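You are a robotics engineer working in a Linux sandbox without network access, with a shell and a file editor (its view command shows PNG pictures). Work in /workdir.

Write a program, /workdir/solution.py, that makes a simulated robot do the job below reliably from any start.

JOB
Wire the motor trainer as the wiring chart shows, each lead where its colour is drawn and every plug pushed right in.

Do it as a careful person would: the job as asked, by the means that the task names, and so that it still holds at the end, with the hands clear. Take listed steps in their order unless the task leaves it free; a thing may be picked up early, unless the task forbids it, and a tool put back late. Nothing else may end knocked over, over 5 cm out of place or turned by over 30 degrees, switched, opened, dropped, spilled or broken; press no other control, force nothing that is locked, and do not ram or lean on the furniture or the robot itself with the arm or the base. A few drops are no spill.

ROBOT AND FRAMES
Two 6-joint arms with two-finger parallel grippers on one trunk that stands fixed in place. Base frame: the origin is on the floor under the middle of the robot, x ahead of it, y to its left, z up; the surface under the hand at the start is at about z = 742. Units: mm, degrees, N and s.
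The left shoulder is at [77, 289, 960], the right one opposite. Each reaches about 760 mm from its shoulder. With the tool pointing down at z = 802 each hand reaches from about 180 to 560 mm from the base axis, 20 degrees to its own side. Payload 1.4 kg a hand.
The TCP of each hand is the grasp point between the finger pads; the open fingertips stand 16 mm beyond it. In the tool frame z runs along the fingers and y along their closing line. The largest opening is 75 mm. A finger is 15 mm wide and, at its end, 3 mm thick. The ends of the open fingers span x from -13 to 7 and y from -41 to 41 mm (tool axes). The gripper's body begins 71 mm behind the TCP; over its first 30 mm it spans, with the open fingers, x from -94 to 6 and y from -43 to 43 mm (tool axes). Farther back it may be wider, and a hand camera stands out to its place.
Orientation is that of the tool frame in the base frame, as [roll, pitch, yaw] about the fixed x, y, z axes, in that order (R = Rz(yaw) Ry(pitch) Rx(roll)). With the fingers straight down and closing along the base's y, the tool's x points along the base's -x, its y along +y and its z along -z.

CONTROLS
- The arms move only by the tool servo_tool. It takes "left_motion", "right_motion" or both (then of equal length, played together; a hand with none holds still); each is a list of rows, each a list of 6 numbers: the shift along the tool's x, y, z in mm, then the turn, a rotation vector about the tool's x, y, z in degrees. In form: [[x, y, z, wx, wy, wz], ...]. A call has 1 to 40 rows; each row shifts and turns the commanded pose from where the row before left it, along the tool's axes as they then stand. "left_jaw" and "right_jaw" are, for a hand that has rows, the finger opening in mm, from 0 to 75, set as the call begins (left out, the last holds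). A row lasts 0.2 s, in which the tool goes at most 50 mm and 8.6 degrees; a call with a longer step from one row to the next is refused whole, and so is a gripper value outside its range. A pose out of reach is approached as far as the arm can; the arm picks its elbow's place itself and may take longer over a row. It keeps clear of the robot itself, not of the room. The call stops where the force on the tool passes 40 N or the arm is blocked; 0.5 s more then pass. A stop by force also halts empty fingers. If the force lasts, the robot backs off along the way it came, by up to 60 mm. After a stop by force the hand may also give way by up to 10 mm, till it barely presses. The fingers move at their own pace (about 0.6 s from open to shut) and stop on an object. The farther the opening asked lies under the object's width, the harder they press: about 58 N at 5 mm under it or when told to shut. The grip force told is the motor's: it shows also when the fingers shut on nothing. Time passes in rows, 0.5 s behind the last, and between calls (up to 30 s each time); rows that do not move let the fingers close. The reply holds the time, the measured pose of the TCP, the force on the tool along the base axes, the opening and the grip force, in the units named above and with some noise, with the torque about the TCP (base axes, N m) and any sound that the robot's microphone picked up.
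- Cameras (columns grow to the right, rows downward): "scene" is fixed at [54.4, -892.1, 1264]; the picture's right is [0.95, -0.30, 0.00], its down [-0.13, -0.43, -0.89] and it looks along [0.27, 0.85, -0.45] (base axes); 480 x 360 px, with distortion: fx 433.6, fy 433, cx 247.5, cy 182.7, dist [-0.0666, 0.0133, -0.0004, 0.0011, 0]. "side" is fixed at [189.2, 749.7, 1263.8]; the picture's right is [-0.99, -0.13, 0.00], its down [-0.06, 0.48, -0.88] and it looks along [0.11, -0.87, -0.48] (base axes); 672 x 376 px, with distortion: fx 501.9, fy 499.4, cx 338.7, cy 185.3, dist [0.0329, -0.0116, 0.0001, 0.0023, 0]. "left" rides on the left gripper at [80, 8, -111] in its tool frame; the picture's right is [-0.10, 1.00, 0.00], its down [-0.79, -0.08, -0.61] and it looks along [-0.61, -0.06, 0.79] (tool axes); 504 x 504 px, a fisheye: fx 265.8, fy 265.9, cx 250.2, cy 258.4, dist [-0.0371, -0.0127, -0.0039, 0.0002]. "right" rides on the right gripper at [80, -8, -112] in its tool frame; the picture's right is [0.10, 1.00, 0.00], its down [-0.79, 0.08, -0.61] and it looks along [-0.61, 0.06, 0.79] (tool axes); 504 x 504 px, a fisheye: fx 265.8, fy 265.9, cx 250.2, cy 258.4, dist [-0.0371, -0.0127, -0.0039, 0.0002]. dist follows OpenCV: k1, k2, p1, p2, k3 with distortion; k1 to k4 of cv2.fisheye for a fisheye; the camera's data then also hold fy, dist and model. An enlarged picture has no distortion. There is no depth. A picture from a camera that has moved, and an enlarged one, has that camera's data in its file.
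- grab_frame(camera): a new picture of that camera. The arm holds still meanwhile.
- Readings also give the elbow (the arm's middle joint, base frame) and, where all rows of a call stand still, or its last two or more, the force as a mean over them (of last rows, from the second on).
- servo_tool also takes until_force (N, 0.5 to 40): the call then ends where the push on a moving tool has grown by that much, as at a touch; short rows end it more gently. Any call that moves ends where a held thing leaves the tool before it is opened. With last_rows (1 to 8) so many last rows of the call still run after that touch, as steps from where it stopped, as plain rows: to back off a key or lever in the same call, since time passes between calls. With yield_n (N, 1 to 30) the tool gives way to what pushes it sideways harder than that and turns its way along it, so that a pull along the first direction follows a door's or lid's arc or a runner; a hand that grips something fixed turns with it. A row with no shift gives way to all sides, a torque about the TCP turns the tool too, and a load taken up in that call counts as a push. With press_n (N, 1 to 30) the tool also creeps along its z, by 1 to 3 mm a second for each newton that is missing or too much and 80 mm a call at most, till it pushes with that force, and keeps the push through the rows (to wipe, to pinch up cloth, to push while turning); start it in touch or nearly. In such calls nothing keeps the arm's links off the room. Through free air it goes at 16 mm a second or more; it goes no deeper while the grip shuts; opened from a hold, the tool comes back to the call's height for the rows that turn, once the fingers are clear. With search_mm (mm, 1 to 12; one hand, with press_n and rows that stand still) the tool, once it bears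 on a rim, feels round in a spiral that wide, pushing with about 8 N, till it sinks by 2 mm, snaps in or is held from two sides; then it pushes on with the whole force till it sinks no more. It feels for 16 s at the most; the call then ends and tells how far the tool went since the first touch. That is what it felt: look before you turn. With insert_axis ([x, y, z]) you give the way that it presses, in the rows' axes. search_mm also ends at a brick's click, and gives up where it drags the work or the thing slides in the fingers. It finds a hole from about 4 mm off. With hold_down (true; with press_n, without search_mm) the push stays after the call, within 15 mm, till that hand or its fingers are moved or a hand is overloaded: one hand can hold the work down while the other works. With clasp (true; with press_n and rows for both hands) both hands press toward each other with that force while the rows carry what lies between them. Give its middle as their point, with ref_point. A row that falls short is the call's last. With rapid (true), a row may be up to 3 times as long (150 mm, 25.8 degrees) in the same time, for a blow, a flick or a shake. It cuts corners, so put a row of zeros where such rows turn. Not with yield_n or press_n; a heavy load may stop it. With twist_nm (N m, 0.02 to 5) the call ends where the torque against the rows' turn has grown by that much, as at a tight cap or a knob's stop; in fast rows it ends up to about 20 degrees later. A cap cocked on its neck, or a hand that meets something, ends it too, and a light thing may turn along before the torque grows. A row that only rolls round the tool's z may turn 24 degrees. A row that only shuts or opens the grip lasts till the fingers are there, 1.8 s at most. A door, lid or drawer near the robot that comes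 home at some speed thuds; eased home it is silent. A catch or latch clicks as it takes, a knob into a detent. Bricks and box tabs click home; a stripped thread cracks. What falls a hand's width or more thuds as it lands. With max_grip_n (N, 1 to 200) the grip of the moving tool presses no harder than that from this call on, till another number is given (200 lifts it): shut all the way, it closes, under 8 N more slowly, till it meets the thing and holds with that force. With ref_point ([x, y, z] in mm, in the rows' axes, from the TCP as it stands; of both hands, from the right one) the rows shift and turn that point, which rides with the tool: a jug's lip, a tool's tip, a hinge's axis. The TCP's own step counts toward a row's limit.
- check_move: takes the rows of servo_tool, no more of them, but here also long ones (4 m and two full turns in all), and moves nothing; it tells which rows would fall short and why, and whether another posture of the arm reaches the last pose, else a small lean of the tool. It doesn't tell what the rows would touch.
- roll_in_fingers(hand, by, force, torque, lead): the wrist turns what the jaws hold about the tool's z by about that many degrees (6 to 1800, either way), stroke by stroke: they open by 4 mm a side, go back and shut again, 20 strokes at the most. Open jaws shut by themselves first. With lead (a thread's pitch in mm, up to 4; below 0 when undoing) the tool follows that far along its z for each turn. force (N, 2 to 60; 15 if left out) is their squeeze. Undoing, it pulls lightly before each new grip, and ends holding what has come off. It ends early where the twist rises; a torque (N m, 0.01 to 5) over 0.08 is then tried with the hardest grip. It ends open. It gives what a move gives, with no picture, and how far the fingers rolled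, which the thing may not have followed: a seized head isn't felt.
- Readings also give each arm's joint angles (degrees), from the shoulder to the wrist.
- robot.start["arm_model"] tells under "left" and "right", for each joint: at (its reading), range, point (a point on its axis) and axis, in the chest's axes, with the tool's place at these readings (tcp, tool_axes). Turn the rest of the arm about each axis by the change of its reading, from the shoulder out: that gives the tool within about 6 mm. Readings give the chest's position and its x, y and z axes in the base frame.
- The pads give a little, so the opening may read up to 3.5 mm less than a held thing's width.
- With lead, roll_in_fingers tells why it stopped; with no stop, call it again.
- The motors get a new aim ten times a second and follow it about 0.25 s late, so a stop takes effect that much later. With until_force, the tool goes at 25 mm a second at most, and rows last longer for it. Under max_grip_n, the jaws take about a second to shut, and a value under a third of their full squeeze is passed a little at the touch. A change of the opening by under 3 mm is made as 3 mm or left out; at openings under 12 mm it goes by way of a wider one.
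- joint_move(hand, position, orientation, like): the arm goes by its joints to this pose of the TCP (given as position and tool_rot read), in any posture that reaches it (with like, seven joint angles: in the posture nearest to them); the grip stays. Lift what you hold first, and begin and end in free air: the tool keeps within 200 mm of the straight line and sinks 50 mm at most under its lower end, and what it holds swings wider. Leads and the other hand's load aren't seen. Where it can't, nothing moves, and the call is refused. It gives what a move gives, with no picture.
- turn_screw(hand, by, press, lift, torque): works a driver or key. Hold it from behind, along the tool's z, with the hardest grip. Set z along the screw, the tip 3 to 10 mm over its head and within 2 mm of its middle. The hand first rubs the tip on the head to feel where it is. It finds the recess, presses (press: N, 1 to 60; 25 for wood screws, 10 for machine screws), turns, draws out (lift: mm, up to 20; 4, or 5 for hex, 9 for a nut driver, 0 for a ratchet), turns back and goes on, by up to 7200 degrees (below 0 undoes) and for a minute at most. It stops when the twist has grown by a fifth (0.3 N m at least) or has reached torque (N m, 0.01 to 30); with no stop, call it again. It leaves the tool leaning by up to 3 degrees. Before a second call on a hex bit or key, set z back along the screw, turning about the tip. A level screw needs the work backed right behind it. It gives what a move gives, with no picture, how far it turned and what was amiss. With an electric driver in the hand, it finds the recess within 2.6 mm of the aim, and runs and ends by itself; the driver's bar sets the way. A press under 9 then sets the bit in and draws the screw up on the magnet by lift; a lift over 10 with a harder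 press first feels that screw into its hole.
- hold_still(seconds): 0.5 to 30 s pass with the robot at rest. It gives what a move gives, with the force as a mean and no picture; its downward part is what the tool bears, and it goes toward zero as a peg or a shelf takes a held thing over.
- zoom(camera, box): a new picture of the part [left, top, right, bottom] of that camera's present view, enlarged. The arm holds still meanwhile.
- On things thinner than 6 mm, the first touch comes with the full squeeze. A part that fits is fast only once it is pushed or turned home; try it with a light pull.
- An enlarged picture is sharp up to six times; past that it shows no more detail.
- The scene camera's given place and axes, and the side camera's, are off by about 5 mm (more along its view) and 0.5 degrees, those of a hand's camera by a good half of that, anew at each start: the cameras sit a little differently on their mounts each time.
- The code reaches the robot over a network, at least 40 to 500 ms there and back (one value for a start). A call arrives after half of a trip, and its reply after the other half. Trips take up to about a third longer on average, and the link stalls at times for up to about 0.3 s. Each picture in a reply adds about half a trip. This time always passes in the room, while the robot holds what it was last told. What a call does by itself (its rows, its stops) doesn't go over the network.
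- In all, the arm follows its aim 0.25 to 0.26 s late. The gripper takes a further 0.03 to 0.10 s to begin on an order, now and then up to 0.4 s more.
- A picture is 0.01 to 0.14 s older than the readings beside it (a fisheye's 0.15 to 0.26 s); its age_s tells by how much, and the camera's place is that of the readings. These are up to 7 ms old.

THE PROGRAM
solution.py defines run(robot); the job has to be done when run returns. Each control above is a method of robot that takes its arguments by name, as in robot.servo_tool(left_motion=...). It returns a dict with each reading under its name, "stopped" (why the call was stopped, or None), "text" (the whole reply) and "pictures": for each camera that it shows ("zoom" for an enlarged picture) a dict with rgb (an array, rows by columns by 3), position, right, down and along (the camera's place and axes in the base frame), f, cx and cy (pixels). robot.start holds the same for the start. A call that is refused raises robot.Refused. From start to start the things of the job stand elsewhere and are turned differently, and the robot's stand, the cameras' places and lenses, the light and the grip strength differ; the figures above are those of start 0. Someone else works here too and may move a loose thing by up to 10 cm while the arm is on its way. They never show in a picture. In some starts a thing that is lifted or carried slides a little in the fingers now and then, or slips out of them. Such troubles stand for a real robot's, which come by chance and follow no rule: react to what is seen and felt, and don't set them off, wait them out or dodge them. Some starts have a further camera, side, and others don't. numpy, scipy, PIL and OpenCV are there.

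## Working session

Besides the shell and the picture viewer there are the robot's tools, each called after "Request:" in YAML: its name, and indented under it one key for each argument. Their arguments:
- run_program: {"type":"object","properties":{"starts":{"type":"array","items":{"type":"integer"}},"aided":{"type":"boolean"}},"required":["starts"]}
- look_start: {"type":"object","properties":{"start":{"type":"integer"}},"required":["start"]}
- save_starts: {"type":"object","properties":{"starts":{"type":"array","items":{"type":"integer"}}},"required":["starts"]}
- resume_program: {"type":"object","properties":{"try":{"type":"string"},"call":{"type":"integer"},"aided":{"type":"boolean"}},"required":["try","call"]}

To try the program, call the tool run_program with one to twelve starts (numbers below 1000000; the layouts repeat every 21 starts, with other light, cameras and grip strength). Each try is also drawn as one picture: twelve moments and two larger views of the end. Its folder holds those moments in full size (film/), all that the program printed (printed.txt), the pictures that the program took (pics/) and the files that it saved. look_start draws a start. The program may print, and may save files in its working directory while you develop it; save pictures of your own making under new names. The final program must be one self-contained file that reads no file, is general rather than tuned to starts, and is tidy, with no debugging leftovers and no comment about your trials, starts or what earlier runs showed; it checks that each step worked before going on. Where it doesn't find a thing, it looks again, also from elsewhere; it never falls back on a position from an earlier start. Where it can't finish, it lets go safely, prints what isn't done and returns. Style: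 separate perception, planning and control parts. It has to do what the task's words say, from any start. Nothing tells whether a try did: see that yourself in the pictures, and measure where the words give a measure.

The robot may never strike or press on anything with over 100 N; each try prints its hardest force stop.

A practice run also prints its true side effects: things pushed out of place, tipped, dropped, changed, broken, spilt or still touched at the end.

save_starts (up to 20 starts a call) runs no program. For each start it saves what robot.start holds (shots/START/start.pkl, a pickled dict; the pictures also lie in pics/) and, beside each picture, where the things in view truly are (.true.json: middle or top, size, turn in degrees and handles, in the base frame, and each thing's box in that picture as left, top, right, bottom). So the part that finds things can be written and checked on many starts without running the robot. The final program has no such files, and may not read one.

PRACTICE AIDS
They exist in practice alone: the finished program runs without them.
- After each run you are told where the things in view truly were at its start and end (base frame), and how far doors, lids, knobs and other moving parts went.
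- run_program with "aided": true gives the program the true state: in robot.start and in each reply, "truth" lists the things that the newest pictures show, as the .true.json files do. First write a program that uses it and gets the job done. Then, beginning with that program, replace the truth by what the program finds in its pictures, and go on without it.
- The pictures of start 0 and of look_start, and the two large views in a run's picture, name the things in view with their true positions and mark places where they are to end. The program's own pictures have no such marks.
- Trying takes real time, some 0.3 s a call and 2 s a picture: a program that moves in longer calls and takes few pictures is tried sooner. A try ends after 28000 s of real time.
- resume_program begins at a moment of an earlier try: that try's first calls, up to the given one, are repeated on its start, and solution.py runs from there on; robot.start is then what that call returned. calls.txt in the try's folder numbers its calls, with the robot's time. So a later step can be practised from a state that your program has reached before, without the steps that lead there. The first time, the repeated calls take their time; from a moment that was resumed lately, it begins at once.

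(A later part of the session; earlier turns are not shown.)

Request:
run_program:
  starts: [164,168,169,170,180,183,184,185,187,188,198,199]

```text
start 164: the program ran to its end; ended at 1224 s after 824 calls; force stops 0; side effects: none; picture: runs/048_start164/film.png
truly, at the start (base frame, mm): red patch lead middle [323.0, 340.0, 745.0]; red plug middle [296.0, 246.0, 748.0], turned -3.0 degrees; red plug middle [338.0, 244.0, 748.0], turned -3.0 degrees; black patch lead middle [395.0, 356.0, 745.0]; black plug middle [382.0, 260.0, 748.0], turned 6.0 degrees; black plug middle [424.0, 264.0, 748.0], turned -179.0 degrees; yellow patch lead middle [506.0, 346.0, 745.0]; yellow plug middle [506.0, 249.0, 748.0], turned 14.0 degrees; yellow plug middle [547.0, 259.0, 748.0], turned 14.0 degrees; green patch lead middle [311.0, -287.0, 745.0]; green plug middle [319.0, -190.0, 748.0], turned 161.0 degrees; green plug middle [359.0, -203.0, 748.0], turned -17.0 degrees; blue patch lead middle [421.0, -294.0, 745.0]; blue plug middle [405.0, -198.0, 748.0], turned -2.0 degrees; blue plug middle [447.0, -200.0, 748.0], turned 177.0 degrees; orange patch lead middle [509.0, -291.0, 745.0]
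truly, at the end (base frame, mm): red patch lead middle [490.0, 58.0, 830.0]; red plug middle [501.0, 43.0, 803.0], turned 44.0 degrees; red plug middle [478.0, 136.0, 803.0], turned -107.0 degrees; black patch lead middle [432.0, 53.0, 828.0]; black plug middle [457.0, 37.0, 803.0], turned 20.0 degrees; black plug middle [482.0, 97.0, 803.0], turned -123.0 degrees; yellow patch lead middle [354.0, 64.0, 848.0]; yellow plug middle [398.0, 30.0, 803.0], turned -82.0 degrees; yellow plug middle [386.0, 125.0, 803.0], turned -89.0 degrees; green patch lead middle [418.0, 67.0, 829.0]; green plug middle [391.0, 86.0, 803.0], turned 15.0 degrees; green plug middle [403.0, -15.0, 803.0], turned -23.0 degrees; blue patch lead middle [454.0, -13.0, 830.0]; blue plug middle [410.0, -71.0, 803.0], turned -55.0 degrees; blue plug middle [507.0, -3.0, 803.0], turned 57.0 degrees; orange patch lead middle [417.0, -48.0, 866.0]

start 168: the program ran to its end; ended at 1357 s after 793 calls; force stops 0; side effects: none; picture: runs/048_start168/film.png
truly, at the start (base frame, mm): red patch lead middle [292.0, 246.0, 745.0]; red plug middle [250.0, 156.0, 748.0], turned 162.0 degrees; red plug middle [290.0, 151.0, 748.0], turned 164.0 degrees; black patch lead middle [350.0, 220.0, 745.0]; black plug middle [329.0, 126.0, 748.0], turned -4.0 degrees; black plug middle [371.0, 125.0, 748.0], turned 2.0 degrees; yellow patch lead middle [534.0, 247.0, 745.0]; yellow plug middle [467.0, 177.0, 748.0], turned -29.0 degrees; yellow plug middle [503.0, 155.0, 748.0], turned -29.0 degrees; green patch lead middle [274.0, -375.0, 745.0]; green plug middle [234.0, -287.0, 748.0], turned -169.0 degrees; green plug middle [275.0, -278.0, 748.0], turned 13.0 degrees;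 blue patch lead middle [358.0, -416.0, 745.0]; blue plug middle [352.0, -319.0, 748.0], turned -9.0 degrees; blue plug middle [393.0, -326.0, 748.0], turned 170.0 degrees; orange patch lead middle [425.0, -369.0, 745.0]
truly, at the end (base frame, mm): red patch lead middle [414.0, -15.0, 822.0]; red plug middle [415.0, 47.0, 803.0], turned 28.0 degrees; red plug middle [437.0, -47.0, 803.0], turned -132.0 degrees; black patch lead middle [393.0, -60.0, 826.0]; black plug middle [393.0, -52.0, 803.0], turned 96.0 degrees; black plug middle [419.0, 7.0, 803.0], turned -148.0 degrees; yellow patch lead middle [297.0, -1.0, 837.0]; yellow plug middle [334.0, -58.0, 803.0], turned 180.0 degrees; yellow plug middle [323.0, 37.0, 803.0], turned 36.0 degrees; green patch lead middle [297.0, -50.0, 834.0]; green plug middle [327.0, -3.0, 803.0], turned 156.0 degrees; green plug middle [339.0, -104.0, 803.0], turned -32.0 degrees; blue patch lead middle [400.0, -102.0, 833.0]; blue plug middle [442.0, -93.0, 803.0], turned 55.0 degrees; blue plug middle [345.0, -160.0, 803.0], turned -129.0 degrees; orange patch lead middle [365.0, -140.0, 877.0]

start 169: the program ran to its end; ended at 2648 s after 1376 calls; force stops 0; side effects: none; picture: runs/048_start169/film.png
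truly, at the start (base frame, mm): red patch lead middle [196.0, 220.0, 745.0]; red plug middle [195.0, 122.0, 748.0], turned 12.0 degrees; red plug middle [236.0, 131.0, 748.0], turned 12.0 degrees; black patch lead middle [311.0, 227.0, 745.0]; black plug middle [274.0, 138.0, 748.0], turned -8.0 degrees; black plug middle [315.0, 130.0, 748.0], turned 166.0 degrees; yellow patch lead middle [461.0, 249.0, 745.0]; yellow plug middle [430.0, 157.0, 748.0], turned -5.0 degrees; yellow plug middle [471.0, 153.0, 748.0], turned -4.0 degrees; green patch lead middle [226.0, -417.0, 745.0]; green plug middle [210.0, -321.0, 748.0], turned 176.0 degrees; green plug middle [252.0, -324.0, 748.0], turned -3.0 degrees; blue patch lead middle [289.0, -407.0, 745.0]; blue plug middle [286.0, -310.0, 748.0], turned -10.0 degrees; blue plug middle [328.0, -318.0, 748.0], turned 169.0 degrees; orange patch lead middle [418.0, -384.0, 745.0]
truly, at the end (base frame, mm): red patch lead middle [420.0, -20.0, 873.0]; red plug middle [385.0, -66.0, 803.0], turned -167.0 degrees; red plug middle [388.0, 30.0, 803.0], turned -126.0 degrees; black patch lead middle [321.0, -30.0, 847.0]; black plug middle [382.0, -9.0, 803.0], turned -16.0 degrees; black plug middle [342.0, -60.0, 803.0], turned -115.0 degrees; yellow patch lead middle [328.0, 1.0, 878.0]; yellow plug middle [297.0, 44.0, 803.0], turned -104.0 degrees; yellow plug middle [283.0, -51.0, 803.0], turned -105.0 degrees; green patch lead middle [286.0, -66.0, 837.0]; green plug middle [291.0, 4.0, 803.0], turned -84.0 degrees; green plug middle [276.0, -97.0, 803.0], turned -6.0 degrees; blue patch lead middle [325.0, -169.0, 834.0]; blue plug middle [268.0, -152.0, 803.0], turned -41.0 degrees; blue plug middle [379.0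, -112.0, 803.0], turned -91.0 degrees; orange patch lead middle [278.0, -115.0, 835.0]

start 170: the program ran to its end; ended at 1560 s after 814 calls; force stops 0; side effects: none; picture: runs/048_start170/film.png
truly, at the start (base frame, mm): red patch lead middle [311.0, 361.0, 745.0]; red plug middle [314.0, 264.0, 748.0], turned 15.0 degrees; red plug middle [354.0, 274.0, 748.0], turned 15.0 degrees; black patch lead middle [442.0, 322.0, 745.0]; black plug middle [418.0, 228.0, 748.0], turned 0.0 degrees; black plug middle [460.0, 227.0, 748.0], turned 174.0 degrees; yellow patch lead middle [507.0, 318.0, 745.0]; yellow plug middle [509.0, 221.0, 748.0], turned 15.0 degrees; yellow plug middle [550.0, 231.0, 748.0], turned 15.0 degrees; green patch lead middle [335.0, -299.0, 745.0]; green plug middle [296.0, -210.0, 748.0], turned -170.0 degrees; green plug middle [337.0, -203.0, 748.0], turned 12.0 degrees; blue patch lead middle [401.0, -311.0, 745.0]; blue plug middle [381.0, -216.0, 748.0], turned 0.0 degrees; blue plug middle [423.0, -216.0, 748.0], turned 179.0 degrees; orange patch lead middle [491.0, -317.0, 745.0]
truly, at the end (base frame, mm): red patch lead middle [527.0, 56.0, 821.0]; red plug middle [498.0, 127.0, 803.0], turned 36.0 degrees; red plug middle [502.0, 31.0, 803.0], turned 24.0 degrees; black patch lead middle [454.0, 43.0, 836.0]; black plug middle [458.0, 35.0, 803.0], turned 124.0 degrees; black plug middle [494.0, 88.0, 803.0], turned -4.0 degrees; yellow patch lead middle [362.0, 88.0, 837.0]; yellow plug middle [398.0, 39.0, 803.0], turned -164.0 degrees; yellow plug middle [406.0, 135.0, 803.0], turned -86.0 degrees; green patch lead middle [416.0, 76.0, 828.0]; green plug middle [403.0, 95.0, 803.0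], turned 35.0 degrees; green plug middle [394.0, -6.0, 803.0], turned -31.0 degrees; blue patch lead middle [430.0, -5.0, 871.0]; blue plug middle [389.0, -62.0, 803.0], turned -33.0 degrees; blue plug middle [498.0, -15.0, 803.0], turned 121.0 degrees; orange patch lead middle [417.0, -47.0, 883.0]

start 180: the program ran to its end; ended at 1609 s after 956 calls; force stops 1, the hardest at 40 N; side effects: none; picture: runs/048_start180/film.png
truly, at the start (base frame, mm): red patch lead middle [197.0, 266.0, 745.0]; red plug middle [176.0, 171.0, 748.0], turned 0.0 degrees; red plug middle [218.0, 171.0, 748.0], turned 0.0 degrees; black patch lead middle [363.0, 288.0, 745.0]; black plug middle [295.0, 219.0, 748.0], turned -30.0 degrees; black plug middle [330.0, 197.0, 748.0], turned 144.0 degrees; yellow patch lead middle [456.0, 301.0, 745.0]; yellow plug middle [398.0, 223.0, 748.0], turned -23.0 degrees; yellow plug middle [436.0, 206.0, 748.0], turned -23.0 degrees; green patch lead middle [201.0, -336.0, 745.0]; green plug middle [206.0, -239.0, 748.0], turned 163.0 degrees; green plug middle [247.0, -251.0, 748.0], turned -15.0 degrees; blue patch lead middle [350.0, -354.0, 746.0]; blue plug middle [308.0, -271.0, 748.0], turned 12.0 degrees; blue plug middle [343.0, -255.0, 748.0], turned 12.0 degrees; orange patch lead middle [382.0, -372.0, 746.0]
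truly, at the end (base frame, mm): red patch lead middle [366.0, 1.0, 823.0]; red plug middle [361.0, -19.0, 803.0], turned -19.0 degrees; red plug middle [359.0, 78.0, 803.0], turned -145.0 degrees; black patch lead middle [344.0, -17.0, 832.0]; black plug middle [318.0, -14.0, 803.0], turned -1.0 degrees; black plug middle [355.0, 38.0, 803.0], turned -29.0 degrees; yellow patch lead middle [226.0, 34.0, 846.0]; yellow plug middle [258.0, -9.0, 803.0], turned 178.0 degrees; yellow plug middle [267.0, 87.0, 803.0], turned -75.0 degrees; green patch lead middle [234.0, 13.0, 864.0]; green plug middle [264.0, 47.0, 803.0], turned 37.0 degrees; green plug middle [253.0, -54.0, 803.0], turned -52.0 degrees; blue patch lead middle [292.0, -86.0, 837.0]; blue plug middle [357.0, -65.0, 803.0], turned -98.0 degrees; blue plug middle [248.0, -110.0, 803.0], turned -91.0 degrees; orange patch lead middle [292.0, -113.0, 870.0]

start 183: the program ran to its end; ended at 1123 s after 697 calls; force stops 0; side effects: none; picture: runs/048_start183/film.png
truly, at the start (base frame, mm): red patch lead middle [285.0, 281.0, 745.0]; red plug middle [270.0, 185.0, 748.0], turned 4.0 degrees; red plug middle [312.0, 187.0, 748.0], turned 4.0 degrees; black patch lead middle [404.0, 308.0, 745.0]; black plug middle [361.0, 221.0, 748.0], turned 154.0 degrees; black plug middle [402.0, 211.0, 748.0], turned -11.0 degrees; yellow patch lead middle [455.0, 312.0, 746.0]; yellow plug middle [450.0, 214.0, 748.0], turned 6.0 degrees; yellow plug middle [491.0, 222.0, 748.0], turned 13.0 degrees; green patch lead middle [247.0, -337.0, 745.0]; green plug middle [228.0, -242.0, 748.0], turned 178.0 degrees; green plug middle [270.0, -243.0, 748.0], turned -1.0 degrees; blue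 patch lead middle [333.0, -361.0, 745.0]; blue plug middle [326.0, -264.0, 748.0], turned -8.0 degrees; blue plug middle [368.0, -270.0, 748.0], turned 171.0 degrees; orange patch lead middle [427.0, -343.0, 745.0]
truly, at the end (base frame, mm): red patch lead middle [420.0, 1.0, 832.0]; red plug middle [440.0, -17.0, 803.0], turned 22.0 degrees; red plug middle [442.0, 79.0, 803.0], turned -124.0 degrees; black patch lead middle [421.0, -24.0, 821.0]; black plug middle [397.0, -11.0, 803.0], turned -17.0 degrees; black plug middle [436.0, 40.0, 803.0], turned -18.0 degrees; yellow patch lead middle [312.0, 49.0, 836.0]; yellow plug middle [337.0, -2.0, 803.0], turned 112.0 degrees; yellow plug middle [351.0, 93.0, 803.0], turned -88.0 degrees; green patch lead middle [312.0, 20.0, 851.0]; green plug middle [345.0, 53.0, 803.0], turned 134.0 degrees; green plug middle [330.0, -48.0, 803.0], turned -35.0 degrees; blue patch lead middle [370.0, -45.0, 845.0]; blue plug middle [433.0, -63.0, 803.0], turned -92.0 degrees; blue plug middle [322.0, -103.0, 803.0], turned -151.0 degrees; orange patch lead middle [347.0, -89.0, 881.0]

start 184: the program ran to its end; ended at 1636 s after 884 calls; force stops 0; side effects: none; picture: runs/048_start184/film.png
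truly, at the start (base frame, mm): red patch lead middle [311.0, 296.0, 745.0]; red plug middle [321.0, 199.0, 748.0], turned 19.0 degrees; red plug middle [361.0, 212.0, 748.0], turned 19.0 degrees; black patch lead middle [447.0, 301.0, 745.0]; black plug middle [407.0, 213.0, 748.0], turned -11.0 degrees; black plug middle [448.0, 204.0, 748.0], turned 164.0 degrees; yellow patch lead middle [539.0, 285.0, 745.0]; yellow plug middle [502.0, 196.0, 748.0], turned -9.0 degrees; yellow plug middle [543.0, 189.0, 748.0], turned -8.0 degrees; green patch lead middle [307.0, -348.0, 745.0]; green plug middle [290.0, -253.0, 748.0], turned 177.0 degrees; green plug middle [332.0, -254.0, 748.0], turned -1.0 degrees; blue patch lead middle [398.0, -366.0, 745.0]; blue plug middle [380.0, -270.0, 748.0], turned -2.0 degrees; blue plug middle [422.0, -272.0, 748.0], turned 177.0 degrees; orange patch lead middle [519.0, -360.0, 745.0]
truly, at the end (base frame, mm): red patch lead middle [492.0, 9.0, 821.0]; red plug middle [497.0, 88.0, 803.0], turned 29.0 degrees; red plug middle [501.0, -8.0, 803.0], turned 157.0 degrees; black patch lead middle [504.0, 2.0, 863.0]; black plug middle [494.0, 48.0, 803.0], turned -130.0 degrees; black plug middle [457.0, -5.0, 803.0], turned 88.0 degrees; yellow patch lead middle [371.0, 46.0, 838.0]; yellow plug middle [397.0, 0.0, 803.0], turned 117.0 degrees; yellow plug middle [405.0, 96.0, 803.0], turned -91.0 degrees; green patch lead middle [365.0, 21.0, 832.0]; green plug middle [393.0, -45.0, 803.0], turned -39.0 degrees; green plug middle [402.0, 56.0, 803.0], turned 105.0 degrees; blue patch lead middle [449.0, -56.0, 829.0]; blue plug middle [497.0, -54.0, 803.0], turned 54.0 degrees; blue plug middle [389.0, -101.0, 803.0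], turned -141.0 degrees; orange patch lead middle [409.0, -86.0, 878.0]

start 185: the program ran to its end; ended at 1110 s after 711 calls; force stops 0; side effects: none; picture: runs/048_start185/film.png
truly, at the start (base frame, mm): red patch lead middle [323.0, 340.0, 745.0]; red plug middle [296.0, 246.0, 748.0], turned -3.0 degrees; red plug middle [338.0, 244.0, 748.0], turned -3.0 degrees; black patch lead middle [395.0, 356.0, 745.0]; black plug middle [382.0, 260.0, 748.0], turned 6.0 degrees; black plug middle [424.0, 264.0, 748.0], turned -179.0 degrees; yellow patch lead middle [506.0, 346.0, 745.0]; yellow plug middle [506.0, 249.0, 748.0], turned 14.0 degrees; yellow plug middle [547.0, 259.0, 748.0], turned 14.0 degrees; green patch lead middle [311.0, -287.0, 745.0]; green plug middle [319.0, -190.0, 748.0], turned 161.0 degrees; green plug middle [359.0, -203.0, 748.0], turned -17.0 degrees; blue patch lead middle [421.0, -294.0, 745.0]; blue plug middle [405.0, -198.0, 748.0], turned -2.0 degrees; blue plug middle [447.0, -200.0, 748.0], turned 177.0 degrees; orange patch lead middle [509.0, -291.0, 745.0]
truly, at the end (base frame, mm): red patch lead middle [529.0, 99.0, 861.0]; red plug middle [501.0, 43.0, 803.0], turned 171.0 degrees; red plug middle [478.0, 136.0, 803.0], turned -136.0 degrees; black patch lead middle [499.0, 31.0, 836.0]; black plug middle [457.0, 37.0, 803.0], turned 109.0 degrees; black plug middle [483.0, 97.0, 803.0], turned -144.0 degrees; yellow patch lead middle [372.0, 71.0, 822.0]; yellow plug middle [398.0, 30.0, 803.0], turned 120.0 degrees; yellow plug middle [386.0, 125.0, 803.0], turned -91.0 degrees; green patch lead middle [418.0, 30.0, 839.0]; green plug middle [404.0, -16.0, 803.0], turned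 -51.0 degrees; green plug middle [391.0, 86.0, 803.0], turned -180.0 degrees; blue patch lead middle [427.0, -3.0, 857.0]; blue plug middle [410.0, -71.0, 803.0], turned -38.0 degrees; blue plug middle [507.0, -3.0, 803.0], turned 122.0 degrees; orange patch lead middle [408.0, -39.0, 851.0]

start 187: the program ran to its end; ended at 1309 s after 731 calls; force stops 0; side effects: none; picture: runs/048_start187/film.png
truly, at the start (base frame, mm): red patch lead middle [204.0, 250.0, 745.0]; red plug middle [186.0, 154.0, 748.0], turned 3.0 degrees; red plug middle [228.0, 156.0, 748.0], turned 3.0 degrees; black patch lead middle [348.0, 255.0, 745.0]; black plug middle [301.0, 171.0, 748.0], turned -15.0 degrees; black plug middle [341.0, 158.0, 748.0], turned 159.0 degrees; yellow patch lead middle [415.0, 251.0, 745.0]; yellow plug middle [399.0, 155.0, 748.0], turned 4.0 degrees; yellow plug middle [441.0, 157.0, 748.0], turned 5.0 degrees; green patch lead middle [247.0, -406.0, 745.0]; green plug middle [224.0, -312.0, 748.0], turned 180.0 degrees; green plug middle [266.0, -311.0, 748.0], turned 2.0 degrees; blue patch lead middle [322.0, -393.0, 745.0]; blue plug middle [312.0, -297.0, 748.0], turned -6.0 degrees; blue plug middle [353.0, -301.0, 748.0], turned 173.0 degrees; orange patch lead middle [427.0, -385.0, 745.0]
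truly, at the end (base frame, mm): red patch lead middle [436.0, -34.0, 852.0]; red plug middle [395.0, -67.0, 803.0], turned -172.0 degrees; red plug middle [398.0, 29.0, 803.0], turned -175.0 degrees; black patch lead middle [347.0, -13.0, 846.0]; black plug middle [351.0, -60.0, 803.0], turned 175.0 degrees; black plug middle [392.0, -10.0, 803.0], turned -18.0 degrees; yellow patch lead middle [271.0, 5.0, 822.0]; yellow plug middle [307.0, 44.0, 803.0], turned 35.0 degrees; yellow plug middle [292.0, -51.0, 803.0], turned -100.0 degrees; green patch lead middle [258.0, -55.0, 842.0]; green plug middle [301.0, 5.0, 803.0], turned 118.0 degrees; green plug middle [285.0, -96.0, 803.0], turned 150.0 degrees; blue patch lead middle [354.0, -104.0, 851.0]; blue plug middle [387.0, -113.0, 803.0], turned -66.0 degrees; blue plug middle [276.0, -151.0, 803.0], turned -35.0 degrees; orange patch lead middle [316.0, -143.0, 889.0]

start 188: the program ran to its end; ended at 2135 s after 1196 calls; force stops 0; side effects: none; picture: runs/048_start188/film.png
truly, at the start (base frame, mm): red patch lead middle [298.0, 197.0, 745.0]; red plug middle [321.0, 102.0, 748.0], turned 27.0 degrees; red plug middle [358.0, 121.0, 748.0], turned 27.0 degrees; black patch lead middle [436.0, 220.0, 745.0]; black plug middle [417.0, 126.0, 748.0], turned 3.0 degrees; black plug middle [459.0, 126.0, 748.0], turned 178.0 degrees; yellow patch lead middle [509.0, 216.0, 745.0]; yellow plug middle [541.0, 124.0, 748.0], turned 33.0 degrees; yellow plug middle [577.0, 146.0, 748.0], turned 33.0 degrees; green patch lead middle [312.0, -424.0, 745.0]; green plug middle [300.0, -327.0, 748.0], turned 173.0 degrees; green plug middle [342.0, -332.0, 748.0], turned -5.0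 degrees; blue patch lead middle [440.0, -405.0, 745.0]; blue plug middle [407.0, -314.0, 748.0], turned 8.0 degrees; blue plug middle [448.0, -308.0, 748.0], turned -173.0 degrees; orange patch lead middle [560.0, -387.0, 745.0]
truly, at the end (base frame, mm): red patch lead middle [508.0, -24.0, 821.0]; red plug middle [469.0, 25.0, 803.0], turned -130.0 degrees; red plug middle [481.0, -71.0, 803.0], turned -98.0 degrees; black patch lead middle [462.0, -82.0, 824.0]; black plug middle [469.0, -15.0, 803.0], turned 37.0 degrees; black plug middle [437.0, -71.0, 803.0], turned 41.0 degrees; yellow patch lead middle [353.0, -27.0, 883.0]; yellow plug middle [377.0, 25.0, 803.0], turned -67.0 degrees; yellow plug middle [377.0, -71.0, 803.0], turned -47.0 degrees; green patch lead middle [388.0, -64.0, 815.0]; green plug middle [377.0, -117.0, 803.0], turned -169.0 degrees; green plug middle [377.0, -15.0, 803.0], turned 7.0 degrees; blue patch lead middle [426.0, -110.0, 843.0]; blue plug middle [481.0, -117.0, 803.0], turned -92.0 degrees; blue plug middle [378.0, -173.0, 803.0], turned -138.0 degrees; orange patch lead middle [425.0, -156.0, 829.0]

start 198: the program ran to its end; ended at 1563 s after 757 calls; force stops 0; side effects: none; picture: runs/048_start198/film.png
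truly, at the start (base frame, mm): red patch lead middle [462.0, 220.0, 745.0]; red plug middle [427.0, 129.0, 748.0], turned -8.0 degrees; red plug middle [468.0, 123.0, 748.0], turned -8.0 degrees; black patch lead middle [541.0, 231.0, 745.0]; black plug middle [508.0, 140.0, 748.0], turned -6.0 degrees; black plug middle [550.0, 135.0, 748.0], turned 169.0 degrees; yellow patch lead middle [684.0, 214.0, 745.0]; yellow plug middle [653.0, 122.0, 748.0], turned -4.0 degrees; yellow plug middle [695.0, 118.0, 748.0], turned -4.0 degrees; green patch lead middle [459.0, -378.0, 745.0]; green plug middle [397.0, -303.0, 748.0], turned -157.0 degrees; green plug middle [435.0, -284.0, 748.0], turned 29.0 degrees; blue patch lead middle [540.0, -423.0, 746.0]; blue plug middle [519.0, -327.0, 748.0], turned 0.0 degrees; blue plug middle [561.0, -329.0, 748.0], turned -1.0 degrees; orange patch lead middle [580.0, -384.0, 745.0]
truly, at the end (base frame, mm): red patch lead middle [572.0, -9.0, 860.0]; red plug middle [540.0, -58.0, 803.0], turned 137.0 degrees; red plug middle [523.0, 37.0, 803.0], turned -9.0 degrees; black patch lead middle [508.0, -49.0, 842.0]; black plug middle [496.0, -61.0, 803.0], turned -150.0 degrees; black plug middle [525.0, -3.0, 803.0], turned -15.0 degrees; yellow patch lead middle [385.0, -14.0, 828.0]; yellow plug middle [431.0, 32.0, 803.0], turned -43.0 degrees; yellow plug middle [437.0, -64.0, 803.0], turned -30.0 degrees; green patch lead middle [411.0, -40.0, 830.0]; green plug middle [439.0, -110.0, 803.0], turned 13.0 degrees; green plug middle [434.0, -8.0, 803.0], turned 17.0 degrees; blue patch lead middle [477.0, -105.0, 846.0]; blue plug middle [543.0, -104.0, 803.0], turned -41.0 degrees; blue plug middle [442.0, -166.0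, 803.0], turned -137.0 degrees; orange patch lead middle [483.0, -160.0, 879.0]

start 199: the program ran to its end; ended at 1528 s after 989 calls; force stops 0; side effects: none; picture: runs/048_start199/film.png
truly, at the start (base frame, mm): red patch lead middle [323.0, 354.0, 746.0]; red plug middle [270.0, 272.0, 748.0], turned 160.0 degrees; red plug middle [303.0, 263.0, 748.0], turned 156.0 degrees; black patch lead middle [372.0, 319.0, 746.0]; black plug middle [358.0, 225.0, 748.0], turned 3.0 degrees; black plug middle [399.0, 225.0, 748.0], turned 3.0 degrees; yellow patch lead middle [491.0, 323.0, 745.0]; yellow plug middle [453.0, 234.0, 748.0], turned -9.0 degrees; yellow plug middle [494.0, 227.0, 748.0], turned -9.0 degrees; green patch lead middle [304.0, -280.0, 745.0]; green plug middle [278.0, -187.0, 748.0], turned -178.0 degrees; green plug middle [320.0, -185.0, 748.0], turned 4.0 degrees; blue patch lead middle [392.0, -315.0, 745.0]; blue plug middle [358.0, -224.0, 748.0], turned 8.0 degrees; blue plug middle [399.0, -219.0, 748.0], turned -173.0 degrees; orange patch lead middle [506.0, -150.0, 745.0]
truly, at the end (base frame, mm): red patch lead middle [389.0, 96.0, 817.0]; red plug middle [350.0, 131.0, 803.0], turned -121.0 degrees; red plug middle [371.0, 37.0, 803.0], turned -80.0 degrees; black patch lead middle [377.0, 51.0, 815.0]; black plug middle [327.0, 33.0, 803.0], turned -129.0 degrees; black plug middle [354.0, 91.0, 803.0], turned 126.0 degrees; yellow patch lead middle [230.0, 67.0, 841.0]; yellow plug middle [268.0, 27.0, 803.0], turned 138.0 degrees; yellow plug middle [258.0, 122.0, 803.0], turned -53.0 degrees; green patch lead middle [231.0, 27.0, 856.0]; green plug middle [262.0, 82.0, 803.0],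 turned -73.0 degrees; green plug middle [272.0, -19.0, 804.0], turned -22.0 degrees; blue patch lead middle [341.0, -8.0, 845.0]; blue plug middle [376.0, -9.0, 803.0], turned -52.0 degrees; blue plug middle [278.0, -75.0, 803.0], turned -22.0 degrees; orange patch lead middle [282.0, -74.0, 864.0]
```

```bash
cd /workdir; for d in runs/048_*; do ./sm $(basename $d) | sed -E 's/ h-?[0-9]+ S/ S/g; s/\|[a-z]{3}@[0-9]+ S/S/g; s/<[0-9]+ REVIEW \{\}>//g' | cut -c1-900; done; grep -H CAUGHT runs/048*/log.txt
```

```text
## 048_start164 S0 |red@78 h16 h15 M M M S4 |bla@168 h45? h11? UNPLUG h11 M S1 |bla@259 <273 !! plug isn't between fingers> |bla@275 h15 M S6 S2 |yel@389 h24? h25? S8 S9 S3 S10 |blu@598 h18? h18 h21? UNPLUG h17 S5 S11 S7  <824 END real 2349 cpu 71>
## 048_start168 |red@25 h25? h22? S0 |red@83 h29 S4 S1(None) S6 S2 |yel@297 h26? h26? <340 TEXT row 4: the arm would meet the robot's body; short> <340 stop 340 STOP left None [ 0> UNPLUG h22? h22? <357 !! arm is held back> |yel@362 <367 TEXT row 15: the arm would meet the robot's body; short> <367 stop 367 STOP left None [0.> <367 !! arm met something on its way> <380 HEARD pop> TOW S2 S8 S9 S3 S10 S5 S11 S7  <793 END real 2417 cpu 78>
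## 048_start169 S0 |red@85 h14 M S4 |bla@148 h11? h23? h21? S1 |bla@204 TURN S6 S2 |yel@330 h29? h28? S8 S9 |gre@437 h23? h-11? <467 !! plug can't be made out in fing> |gre@472 <493 !! plug isn't between fingers> <507 HEARD pop> TOW h19 M M M S9 |gre@572 <600 !! no loose green plug is in sigh> <609 REVIEW {3: [(None, False), (None, Fals> <623 HEARD pop> TOW S9 |gre@655 <686 !! no loose green plug is in sigh> <695 REVIEW {3: [(None, False), (None, Fals> <710 HEARD pop> TOW S9(None) |gre@742 <771 !! no loose green plug is in sigh> <780 REVIEW {3: [(None, False), (None, Fals> <794 HEARD pop> TOW S9 |gre@826 <857 !! no loose green plug is in sigh> <866 REVIEW {3: [(None, False), (None, Fals> <880 HEARD pop> TOW S9(None) S10 S5 S11 S7  |gre@1133 <1162 !! no loose green plug is in sig> <1171 REVIEW {3: [(None, False), (None, Fal> <1185 HEARD pop> TOW S9 |gre@1217 <1245 !! no loose green plug i
## 048_start170 S0 |red@80 <103 HEARD thud> <103 stop the held thing left th> <103 !! arm met something on its way> S4 S1(None) |bla@209 h-13? h49? h-33? <250 !! plug can't be made out in fing> |bla@255 <278 !! black plug can't be reached> <288 HEARD pop> TOW S1 |bla@320 h10? h10 S6 S2 S8 S9 |gre@530 h36? h38? S3 S10 |blu@632 h14 S5 |ora@694 h21? h21? S11 S7  <814 END real 2577 cpu 91>
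## 048_start180 S0 |red@85 h60 h16 <127 stop the force on the tool > S4 |bla@140 h13? S1 S6 S2 S8 S9 |gre@397 h26? S3 S10 |blu@504 <527 !! plug isn't between fingers> |blu@530 <534 !! blue plug can't be reached> <545 HEARD pop> TOW S10 |blu@577 h-8? h-8? <607 !! plug can't be made out in fing> |blu@613 h14 M S5 S11 |ora@727 <747 !! plug isn't between fingers> |ora@749 <753 !! there is no free way> <766 HEARD pop> TOW S11 |ora@798 TURN <812 !! plug isn't between fingers> |ora@814 <818 !! orange plug can't be reached> <831 HEARD pop> TOW h42 h43? h49? S11 |ora@870 TURN S7  <956 END real 3090 cpu 142>
## 048_start183 S0 S4 S1 |bla@184 h4 S6 S2 S8 S9 |gre@398 h31 M M S3 S10 S5 S11 |ora@621 h8 S7  <697 END real 1962 cpu 58>
## 048_start184 |red@25 h22? S0 |red@83 h32 M S4 S1 |bla@199 TURN S6 S2 S8 S9 |gre@424 TURN |gre@441 h13? h28? h27? <473 !! plug can't be made out in fing> |gre@478 <493 !! plug isn't between fingers> <505 HEARD pop> TOW S9 |gre@537 h37? h18 h-9? <568 !! plug can't be made out in fing> S3 S10 S5 |ora@730 h23 M M S11 |ora@807 h9 h8 S7  <884 END real 2834 cpu 99>
## 048_start185 S0 S4 S1 S6 S2 |yel@282 h14? S8 S9 |gre@389 h30? h32? M S3 S10 |blu@504 h20 M M M S5 S11 |ora@642 h15 S7(None)  <711 END real 2018 cpu 60>
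## 048_start187 |red@25 <39 TEXT row 25: the arm would meet the robot's body; short> <39 stop 39 STOP left None [-0.> <39 !! arm met something on its way> |red@39 <49 TEXT row 18: the arm would meet the robot's body; short> <49 stop 49 STOP left None [-0.> <49 !! arm met something on its way> |red@49 TOW S0 S4 S1 |bla@208 h19? S6 |yel@267 h26? h26 S2 |yel@325 h13 M S8 |gre@387 h23? S9 S3 |blu@496 h14 M S10 S5 S11 S7  <731 END real 2200 cpu 73>
## 048_start188 S0 |red@78 h20 h34 M M M M M M h34? h36 UNPLUG h42 M <243 stop the arm was blocked; t> S4 |bla@257 h16? h17? UNPLUG h16? <307 !! there is no free way> S1 |bla@366 <379 !! black plug can't be reached> <391 HEARD pop> TOW S1 |bla@425 h23 S6 S2 S8 |gre@580 h13? h12? h11? M S9 |gre@653 <656 !! green plug can't be reached> <667 HEARD pop> TOW h18? h22? h22? S9 |gre@705 <711 !! green plug can't be reached> <723 HEARD pop> TOW h18 UNPLUG h14 M S9 |gre@792 h9 h9? S3(None) S10 |blu@896 h9 h11? UNPLUG h10 M S5(2.38) <998 REVIEW {5: [(3.0553292302597406, True)> REPIVOT <1007 HEARD pop> h19 M S5 |ora@1048 TOW h14 M S11 |ora@1116 h16 M S7  <1196 END real 4095 cpu 127>
## 048_start198 S0 |red@76 h33 h33 M S4 S1 |bla@196 h21? h21? h21? h23 h30 S6 |yel@290 TOW S2 S8 S9 |gre@453 h5 S3 S10 |blu@569 h11 S5 S11 S7  <757 END real 2766 cpu 73>
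## 048_start199 S0 |red@76 h9? S4 |bla@129 h7 M UNPLUG S1(2.61) <229 REVIEW {1: [(None, True), (3.649040783> REPIVOT <239 HEARD pop> h17 M S1 |bla@281 <314 !! no loose black plug is in sigh> <324 REVIEW {6: [(None, False), (None, Fals> <335 HEARD pop> TOW S1 |bla@367 h21 M M M S6 |yel@452 h25? S2 S8 S9 |gre@607 <631 stop the held thing left th> <633 !! plug isn't between fingers> |gre@636 MOVED[-14. -14.8 6.3] 5 TURN S3 |blu@705 h13 h15? h13? S10 S5 |ora@811 <825 !! plug isn't where it was seen> |ora@825 TURN |ora@844 h18 h19 h18 M S11 S7  <989 END real 2833 cpu 115>
runs/048_start169/log.txt:1345 CAUGHT 90
runs/048_start187/log.txt: 704 CAUGHT 45
```

```bash
cd /workdir && ls runs/048_start169/film | tail -5; python3 -c "
from PIL import Image; print(Image.open('runs/048_start169/film.png').size)"; for d in runs/048_*; do echo -n "${d: -3} "; awk '/== review/{s=""} / rise /{s=s" "$3":"$5} /REVIEW|DONE|GIVEUP/{s=s" "$2 substr($0,13,50)} END{print s}' $d/log.txt | cut -c1-230; done
```

```text
07_1168s.png
08_1444s.png
09_1779s.png
10_2429s.png
11_2648s.png
(1280, 1000)
164  5:0.16 7:-0.09 9:0.14 10:0.21 11:0.31 0:0.29 1:0.24 2:0.61 3:0.33 4:0.99 6:0.08 8:0.16 8:0.1 REVIEW{} DONE
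168  5:0.19 7:0.21 9:-0.23 10:0.42 11:0.27 0:-0.16 1:-0.1 2:0.34 3:-0.21 4:-0.35 6:-0.0 8:0.1 REVIEW{} DONE
169  5:-0.09 7:0.13 9:-0.27 10:0.15 11:0.03 0:0.26 1:0.15 2:1.15 3:-0.27 4:0.03 6:0.34 8:0.13 1:-0.65 2:0.26 REVIEW{} DONE
170  5:0.04 7:0.06 9:-0.22 10:0.2 11:0.54 0:-0.04 1:-0.21 2:0.09 3:-0.12 4:-0.09 6:-0.27 8:0.07 REVIEW{} DONE
180  5:0.01 7:0.01 9:-0.45 10:0.04 11:-0.07 0:-0.27 1:-0.25 2:0.25 3:-0.24 4:-0.01 6:-0.38 8:-0.12 REVIEW{} DONE
183  5:0.02 7:-0.06 9:-0.6 10:0.19 11:0.24 0:-0.18 1:-0.38 2:-0.02 3:0.14 4:0.08 6:-0.22 8:0.03 REVIEW{} DONE
184  5:0.09 7:0.06 9:-0.12 10:0.22 11:0.51 0:-0.13 1:0.06 2:0.1 3:-0.23 4:0.19 6:-0.3 8:0.14 3:0.33 REVIEW{} DONE
185  5:0.17 7:-0.15 9:-0.33 10:0.23 11:-0.01 0:-0.07 1:-0.24 2:0.43 3:0.23 4:-0.09 6:-0.11 8:-0.13 REVIEW{} DONE
187  5:0.26 7:0.28 9:-0.33 10:0.43 11:0.39 0:0.2 1:0.22 2:0.51 3:0.04 4:0.04 6:-0.17 8:-0.04 REVIEW{} DONE
188  5:0.05 7:0.12 9:0.13 10:0.38 11:-0.01 0:-0.19 1:-0.24 2:0.47 3:-0.38 4:-0.08 6:-0.84 8:0.13 REVIEW{} DONE
198  5:0.31 7:0.52 9:0.11 10:0.3 11:0.22 0:0.05 1:0.03 2:0.06 3:0.41 4:-0.06 6:-0.22 8:0.06 REVIEW{} DONE
199  5:0.28 7:0.17 9:1.03 10:0.89 11:1.05 0:-0.08 1:-0.19 2:0.57 3:-0.65 4:-0.04 6:-0.43 8:-0.15 9:0.83 10:0.26 11:0.29 REVIEW{} DONE
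```

View /workdir/runs/048_start169/film.png

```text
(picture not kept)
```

```bash
cd /workdir && ./lg 048_start169 507 690 | grep -E "scan green|fits|TOW" | cut -c1-150 | head -40; ./hp 4 440 048_start169:574 048_start169:577 048_start169:583 048_start169:589 048_start169:657 048_start169:744 048_start169:1135 048_start169:1219; sed -n '/^def plan_towing/,$p' src/i_plans.py
```

```text
 508 TOW [290. 60. 330.] [344.1 -381.6 1122. ]
 574 scan green []
 574 fits green []
 576 scan green []
 576 fits green []
 578 scan green []
 578 fits green []
 580 scan green [(0.72, ([581., -153.]), 165)]
 580 fits green []
 582 scan green []
 582 fits green []
 584 scan green []
 584 fits green []
 586 scan green [(0.93, ([278., -210.]), 68)]
 587 fits green [(([276., -207., 806.]), 62, 26, 0.43)]
 590 scan green [(0.74, ([523., -43.]), 142)]
 590 fits green []
 592 scan green []
 592 fits green []
 594 scan green []
 594 fits green []
 596 scan green []
 596 fits green []
 598 scan green [(0.98, ([594., -118.]), -53)]
 598 fits green []
 600 scan green []
 600 fits green []
 624 TOW [290. 60. 330.] [344.3 -381.5 1122. ]
 657 scan green []
 657 fits green []
 659 scan green []
 659 fits green []
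 661 scan green []
 661 fits green []
 663 scan green []
 663 fits green []
 665 scan green []
 665 fits green []
 667 scan green []
 667 fits green []
def plan_towing(room, hand, T, errand, others):
    """Poses from which a lead hangs free by its held plug, and then trails its other end down in the open."""
    socket, options = room.socket(errand.socket), []
    for (cost, place), turn, tilt in itertools.product(open_places(room, hand, others), range(-90, 91, 30), (0, 20, 40)):
        way = [hand_pose(np.r_[(place + share * (socket - place))[:2], TABLE_Z + height], outward(hand, place) + turn, tilt)
               for share, height in ((0, LEAD_LENGTH + 20), (0, LEAD_LENGTH - 30), (0.6, 220))]
        options.append((cost + norm(rot_vector(T[:3, :3].T @ way[0][:3, :3])) / 60, way))
    return cheapest(options, lambda way: all(room.reaches(hand, T, 8) and room.clearance(hand, T, HOLD_JAW) > 20
                                             for T in way))


def plan_resting(room, hand, tether, others):
    """A pose in the open where a plug can be left if its errand fails."""
    options = [(cost + (0 if tether is None else max(0, norm(place - tether) - LEAD_REACH) / 10),
                hand_pose(place + PLUG_RADIUS * UP, outward(hand, place), 30, 0, PINCH))
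               for cost, place in open_places(room, hand, others)]
    return cheapest(options, lambda T: room.clearance(hand, T, GRASP_JAW) > 6 and room.reaches(hand, T, 4))


def carrying_height(place, tether):
    """How high a plug is carried: over the other cables as far as its own lead allows."""
    if tether is None:
        return CARRYING_HEIGHT
    return CARRYING_HEIGHT + np.clip(np.sqrt(max(0, 168 ** 2 - norm((place - tether)[:2]) ** 2)) - 70, 0, 55)
```

View /workdir/v/a.png

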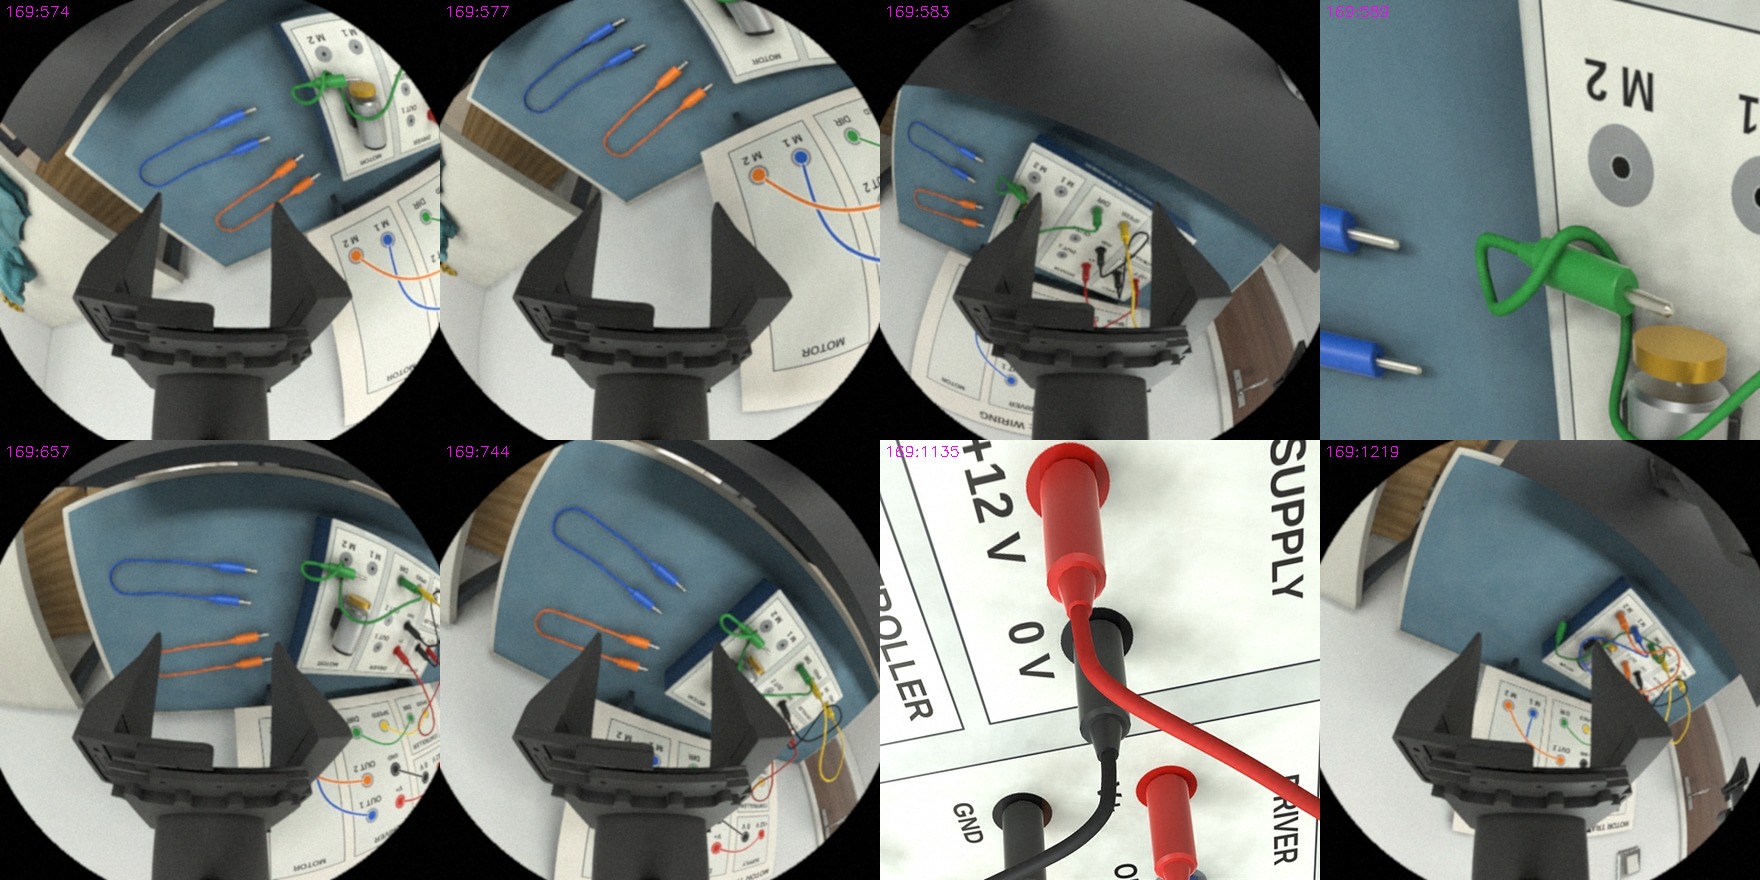

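```bash
cd /workdir && grep -h "def confirms" -B8 -A6 src/*.py; grep -h "SURE_FIT =" src/*.py; ./lg 048_start168 326 368 | grep -E "holds|tip|TEXT|STOP|SETB|UNPL|line" | cut -c1-210;  ./lg 048_start187 25 50 | grep -E "fits|grasp|TEXT|hover|PIVOT|holds" | cut -c1-200; ./lg 048_start180 116 130 | grep -E "holds|tip|TEXT|STOP|SETB|UNPL|line|lean" | cut -c1-170; ./lg 048_start188 236 246 | grep -E "holds|tip|TEXT|STOP|SETB|UNPL|line|lean" | cut -c1-170; grep -h -B3 "no free way" runs/048*/log.txt | cut -c1-130
```

```text
@dataclass
class Fit:
    """A plug's fitted pose, the shares of its body's and its pin's outline that were found, and how unlikely it is."""
    plug: np.ndarray
    body: float
    pin: float
    surprise: float

    def confirms(self, other):
        """Whether this fit and one from another side agree on a plug."""
        between = inverse(self.plug) @ other.plug
        return self.body + other.body > 1.15 and norm(between[:3, 3]) < 10 and between[2, 2] > cos(30)


def fit_plug(pictures, expected, colour, spread, start=None, rear=-16.0, reaches=(2.5, 1.5, 0.8, 0.5, 0.4)):
SURE_FIT = 0.8
 327 holds 25.52 for 23.45 facing 17.85 [-2.7 -0.3 -12.3] sure 0.78
 329 line 0 [-0.8 0.1 -0. 0. 0. -0.1]
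 335 tip [1.1 0.8 -5.5] [-0.2 -0.1 2.5] [0. 1. 1. 0. -1. 0.] None
 336 tip [-0.9 -0.1 -12.4] [1.3 0. 10.1] [0. 3. 2. 1. -2. 0.] None
 337 tip [-2. -0.1 -14.7] [0.2 -0.3 15.8] [0. 5. 3. 1. -3. 0.] None
 338 tip [-1.4 0.8 -15.5] [-0.9 0.2 16.1] [-0. 5. 3. 1. -3. 0.] None
 339 tip [-0.7 1.3 -16. ] [-0.8 0.3 17. ] [-0. 5. 3. 1. -4. 1.] None
 340 TEXT left hand out of reach, approached as far as the arm can: row 4 (row 4: the arm would meet the robot's body; short by 18.0 mm and 5.0 degrees)
 340 STOP left None [0.4 -1.2 19.6]
 340 tip [-2. 2.4 -16.5] [0.4 -1.2 19.6] [0. 0. 0. 0. 0. 0.] None
 341 UNPLUG
 342 tip [-0.5 2.6 -15.5] [-1.9 0.4 12.8] [0. -2. -1. -1. 1. 0.] None
 343 tip [0.1 2.1 -14.7] [1.1 -1.4 9.6] [-0. -3. -1. -1. 2. 0.] None
 344 tip [1.2 2. -13.6] [0.7 -3.7 5.6] [0. -4. -1. -2. 3. 0.] None
 345 tip [1.8 2.8 -13.2] [-0.7 -0.4 3.9] [0. -5. -2. -2. 3. -0.] None
 346 tip [1.5 3.4 -12.7] [-2.1 1.5 -0.9] [0. -7. -2. -2. 4. -0.] None
 347 tip [1.4 4.2 -11.4] [-2.8 0.4 -5.8] [0. -8. -3. -2. 5. -0.] None
 348 tip [0.4 4.5 -9.7] [-4.1 2.8 -11. ] [0. -11. -3. -2. 6. -0.] None
 352 holds 21.92 for 25.52 facing -42.17 [-3.7 0.3 -10.4] sure 0.71
 355 holds 21.93 for 25.52 facing 17.84 [-1.9 0.6 -12.3] sure 0.72
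 357 line 0 [0.1 -1.1 -3. 0.3 0. 0.1]
 357 SETBACK the arm is held back
 367 TEXT left hand out of reach, approached as far as the arm can: row 15 (row 15: the arm would meet the robot's body; short by 9.0 mm and 0.0 degrees)
 367 STOP left None [0.5 0. 1.3]
 367 SETBACK the arm met something on its way
 30 fits red [(([228., 165., 754.]), -88, 10, 0.69), (([187., 162., 752.]), -87, 10, 0.25)]
 32 fits red []
 34 fits red []
 38 fits red [(([227., 164., 751.]), -86, 5, 0.9), (([186., 162., 756.]), -88, 22, 0.72)]
 38 grasp left [226.6 164.4 751.3] jaw 30.86 swing -48.92 cost 1.48 facing -93.36
 39 TEXT left hand out of reach, approached as far as the arm can: row 25 (row 25: the arm would meet the robot's body; short by 4.0 mm and 0.0 degrees)
 42 fits red []
 45 fits red [(([227., 165., 751.]), -87, 5, 0.61)]
 48 fits red [(([227., 164., 750.]), -86, 3, 0.91)]
 48 grasp left [226.8 163.6 749.6] jaw 30.72 swing -50.47 cost 2.82 facing -78.12
 49 TEXT left hand out of reach, approached as far as the arm can: row 18 (row 18: the arm would meet the robot's body; short by 18.0 mm and 0.0 degrees)
 116 holds 16.16 for 19.97 facing -137.59 [3. 0.3 -8.7] sure 1.0
 118 line 0 [-0.7 -1.6 -0.3 0. 0. -0. ]
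 124 tip [-0.1 0.4 -3.8] [-0.2 1.7 4. ] [0. 1. 1. -1. 0. -0.] None
 125 tip [-0.4 0.7 -10.9] [-2. 1.9 10.8] [-0. 3. 3. -1. 0. -0.] None
 125 lean [0. 0. -1.]
 126 tip [-0.5 1.2 -13. ] [0.3 1.1 17.2] [-0. 5. 3. -1. 1. -0.] None
 127 STOP left stopped in row 10 (left hand): the force on the tool passed its limit at 40 N (the readings are from after the stop); the commanded pose is now the measure
 127 tip [-0.2 0.3 -14.4] [-0.3 -0.8 -0.1] [0. 0. 0. 0. 0. 0.] snap
 236 tip [-1.7 0.1 -5.6] [-0.3 -0.8 4.7] [-0. 2. 1. 3. -1. 0.] None
 237 tip [-2.9 0.7 -13.1] [-1.7 2.6 13.1] [0. 4. 3. 6. -1. 0.] None
 237 lean [0.1 -0.2 -1. ]
 238 tip [-5.5 -1.3 -14.1] [-3.4 4.2 17.7] [0. 6. 4. 5. -4. 1.] None
 239 tip [-5.1 -1.1 -15. ] [-4.4 4.2 17. ] [0. 6. 4. 6. -4. 1.] None
 240 tip [-3. 0.5 -15.4] [-1.8 2.6 17.8] [0. 6. 3. 7. -5. 1.] None
 241 tip [-4.8 0.3 -16.9] [-3.6 3.2 22.4] [0. 7. 4. 8. -5. 2.] None
 242 tip [-7.3 1.4 -20. ] [-3.3 2.7 23.3] [0. 8. 5. 9. -6. 2.] None
 243 STOP left stopped in row 17 (left hand): the arm was blocked; the commanded pose is now the measured one [0.6 -1. 1.7]
 243 tip [-2.3 -0.8 -17.6] [0.6 -1. 1.7] [0. 0. 0. 0. 0. 0.] snap
 753   fits orange [(array([ 203., -263.,  753.]), -135, 16, 0.87)]
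 753   grasp right [ 202.7 -263.3  752.7] jaw 29.25 swing 61.0 cost 8.11 facing 52.23
 753   tight route -3.2 -2.29
 753 SETBACK there is no free way
--
 307     held 60 37.5 [-0.7  0.4 -5.6] 0.48 [0.2 0.5]
 307   holds 15.56 for 16.75 facing -8.1 [  1.3  -0.2 -12.9] sure 0.58
 307   tight route -3.23 9.0
 307 SETBACK there is no free way
```

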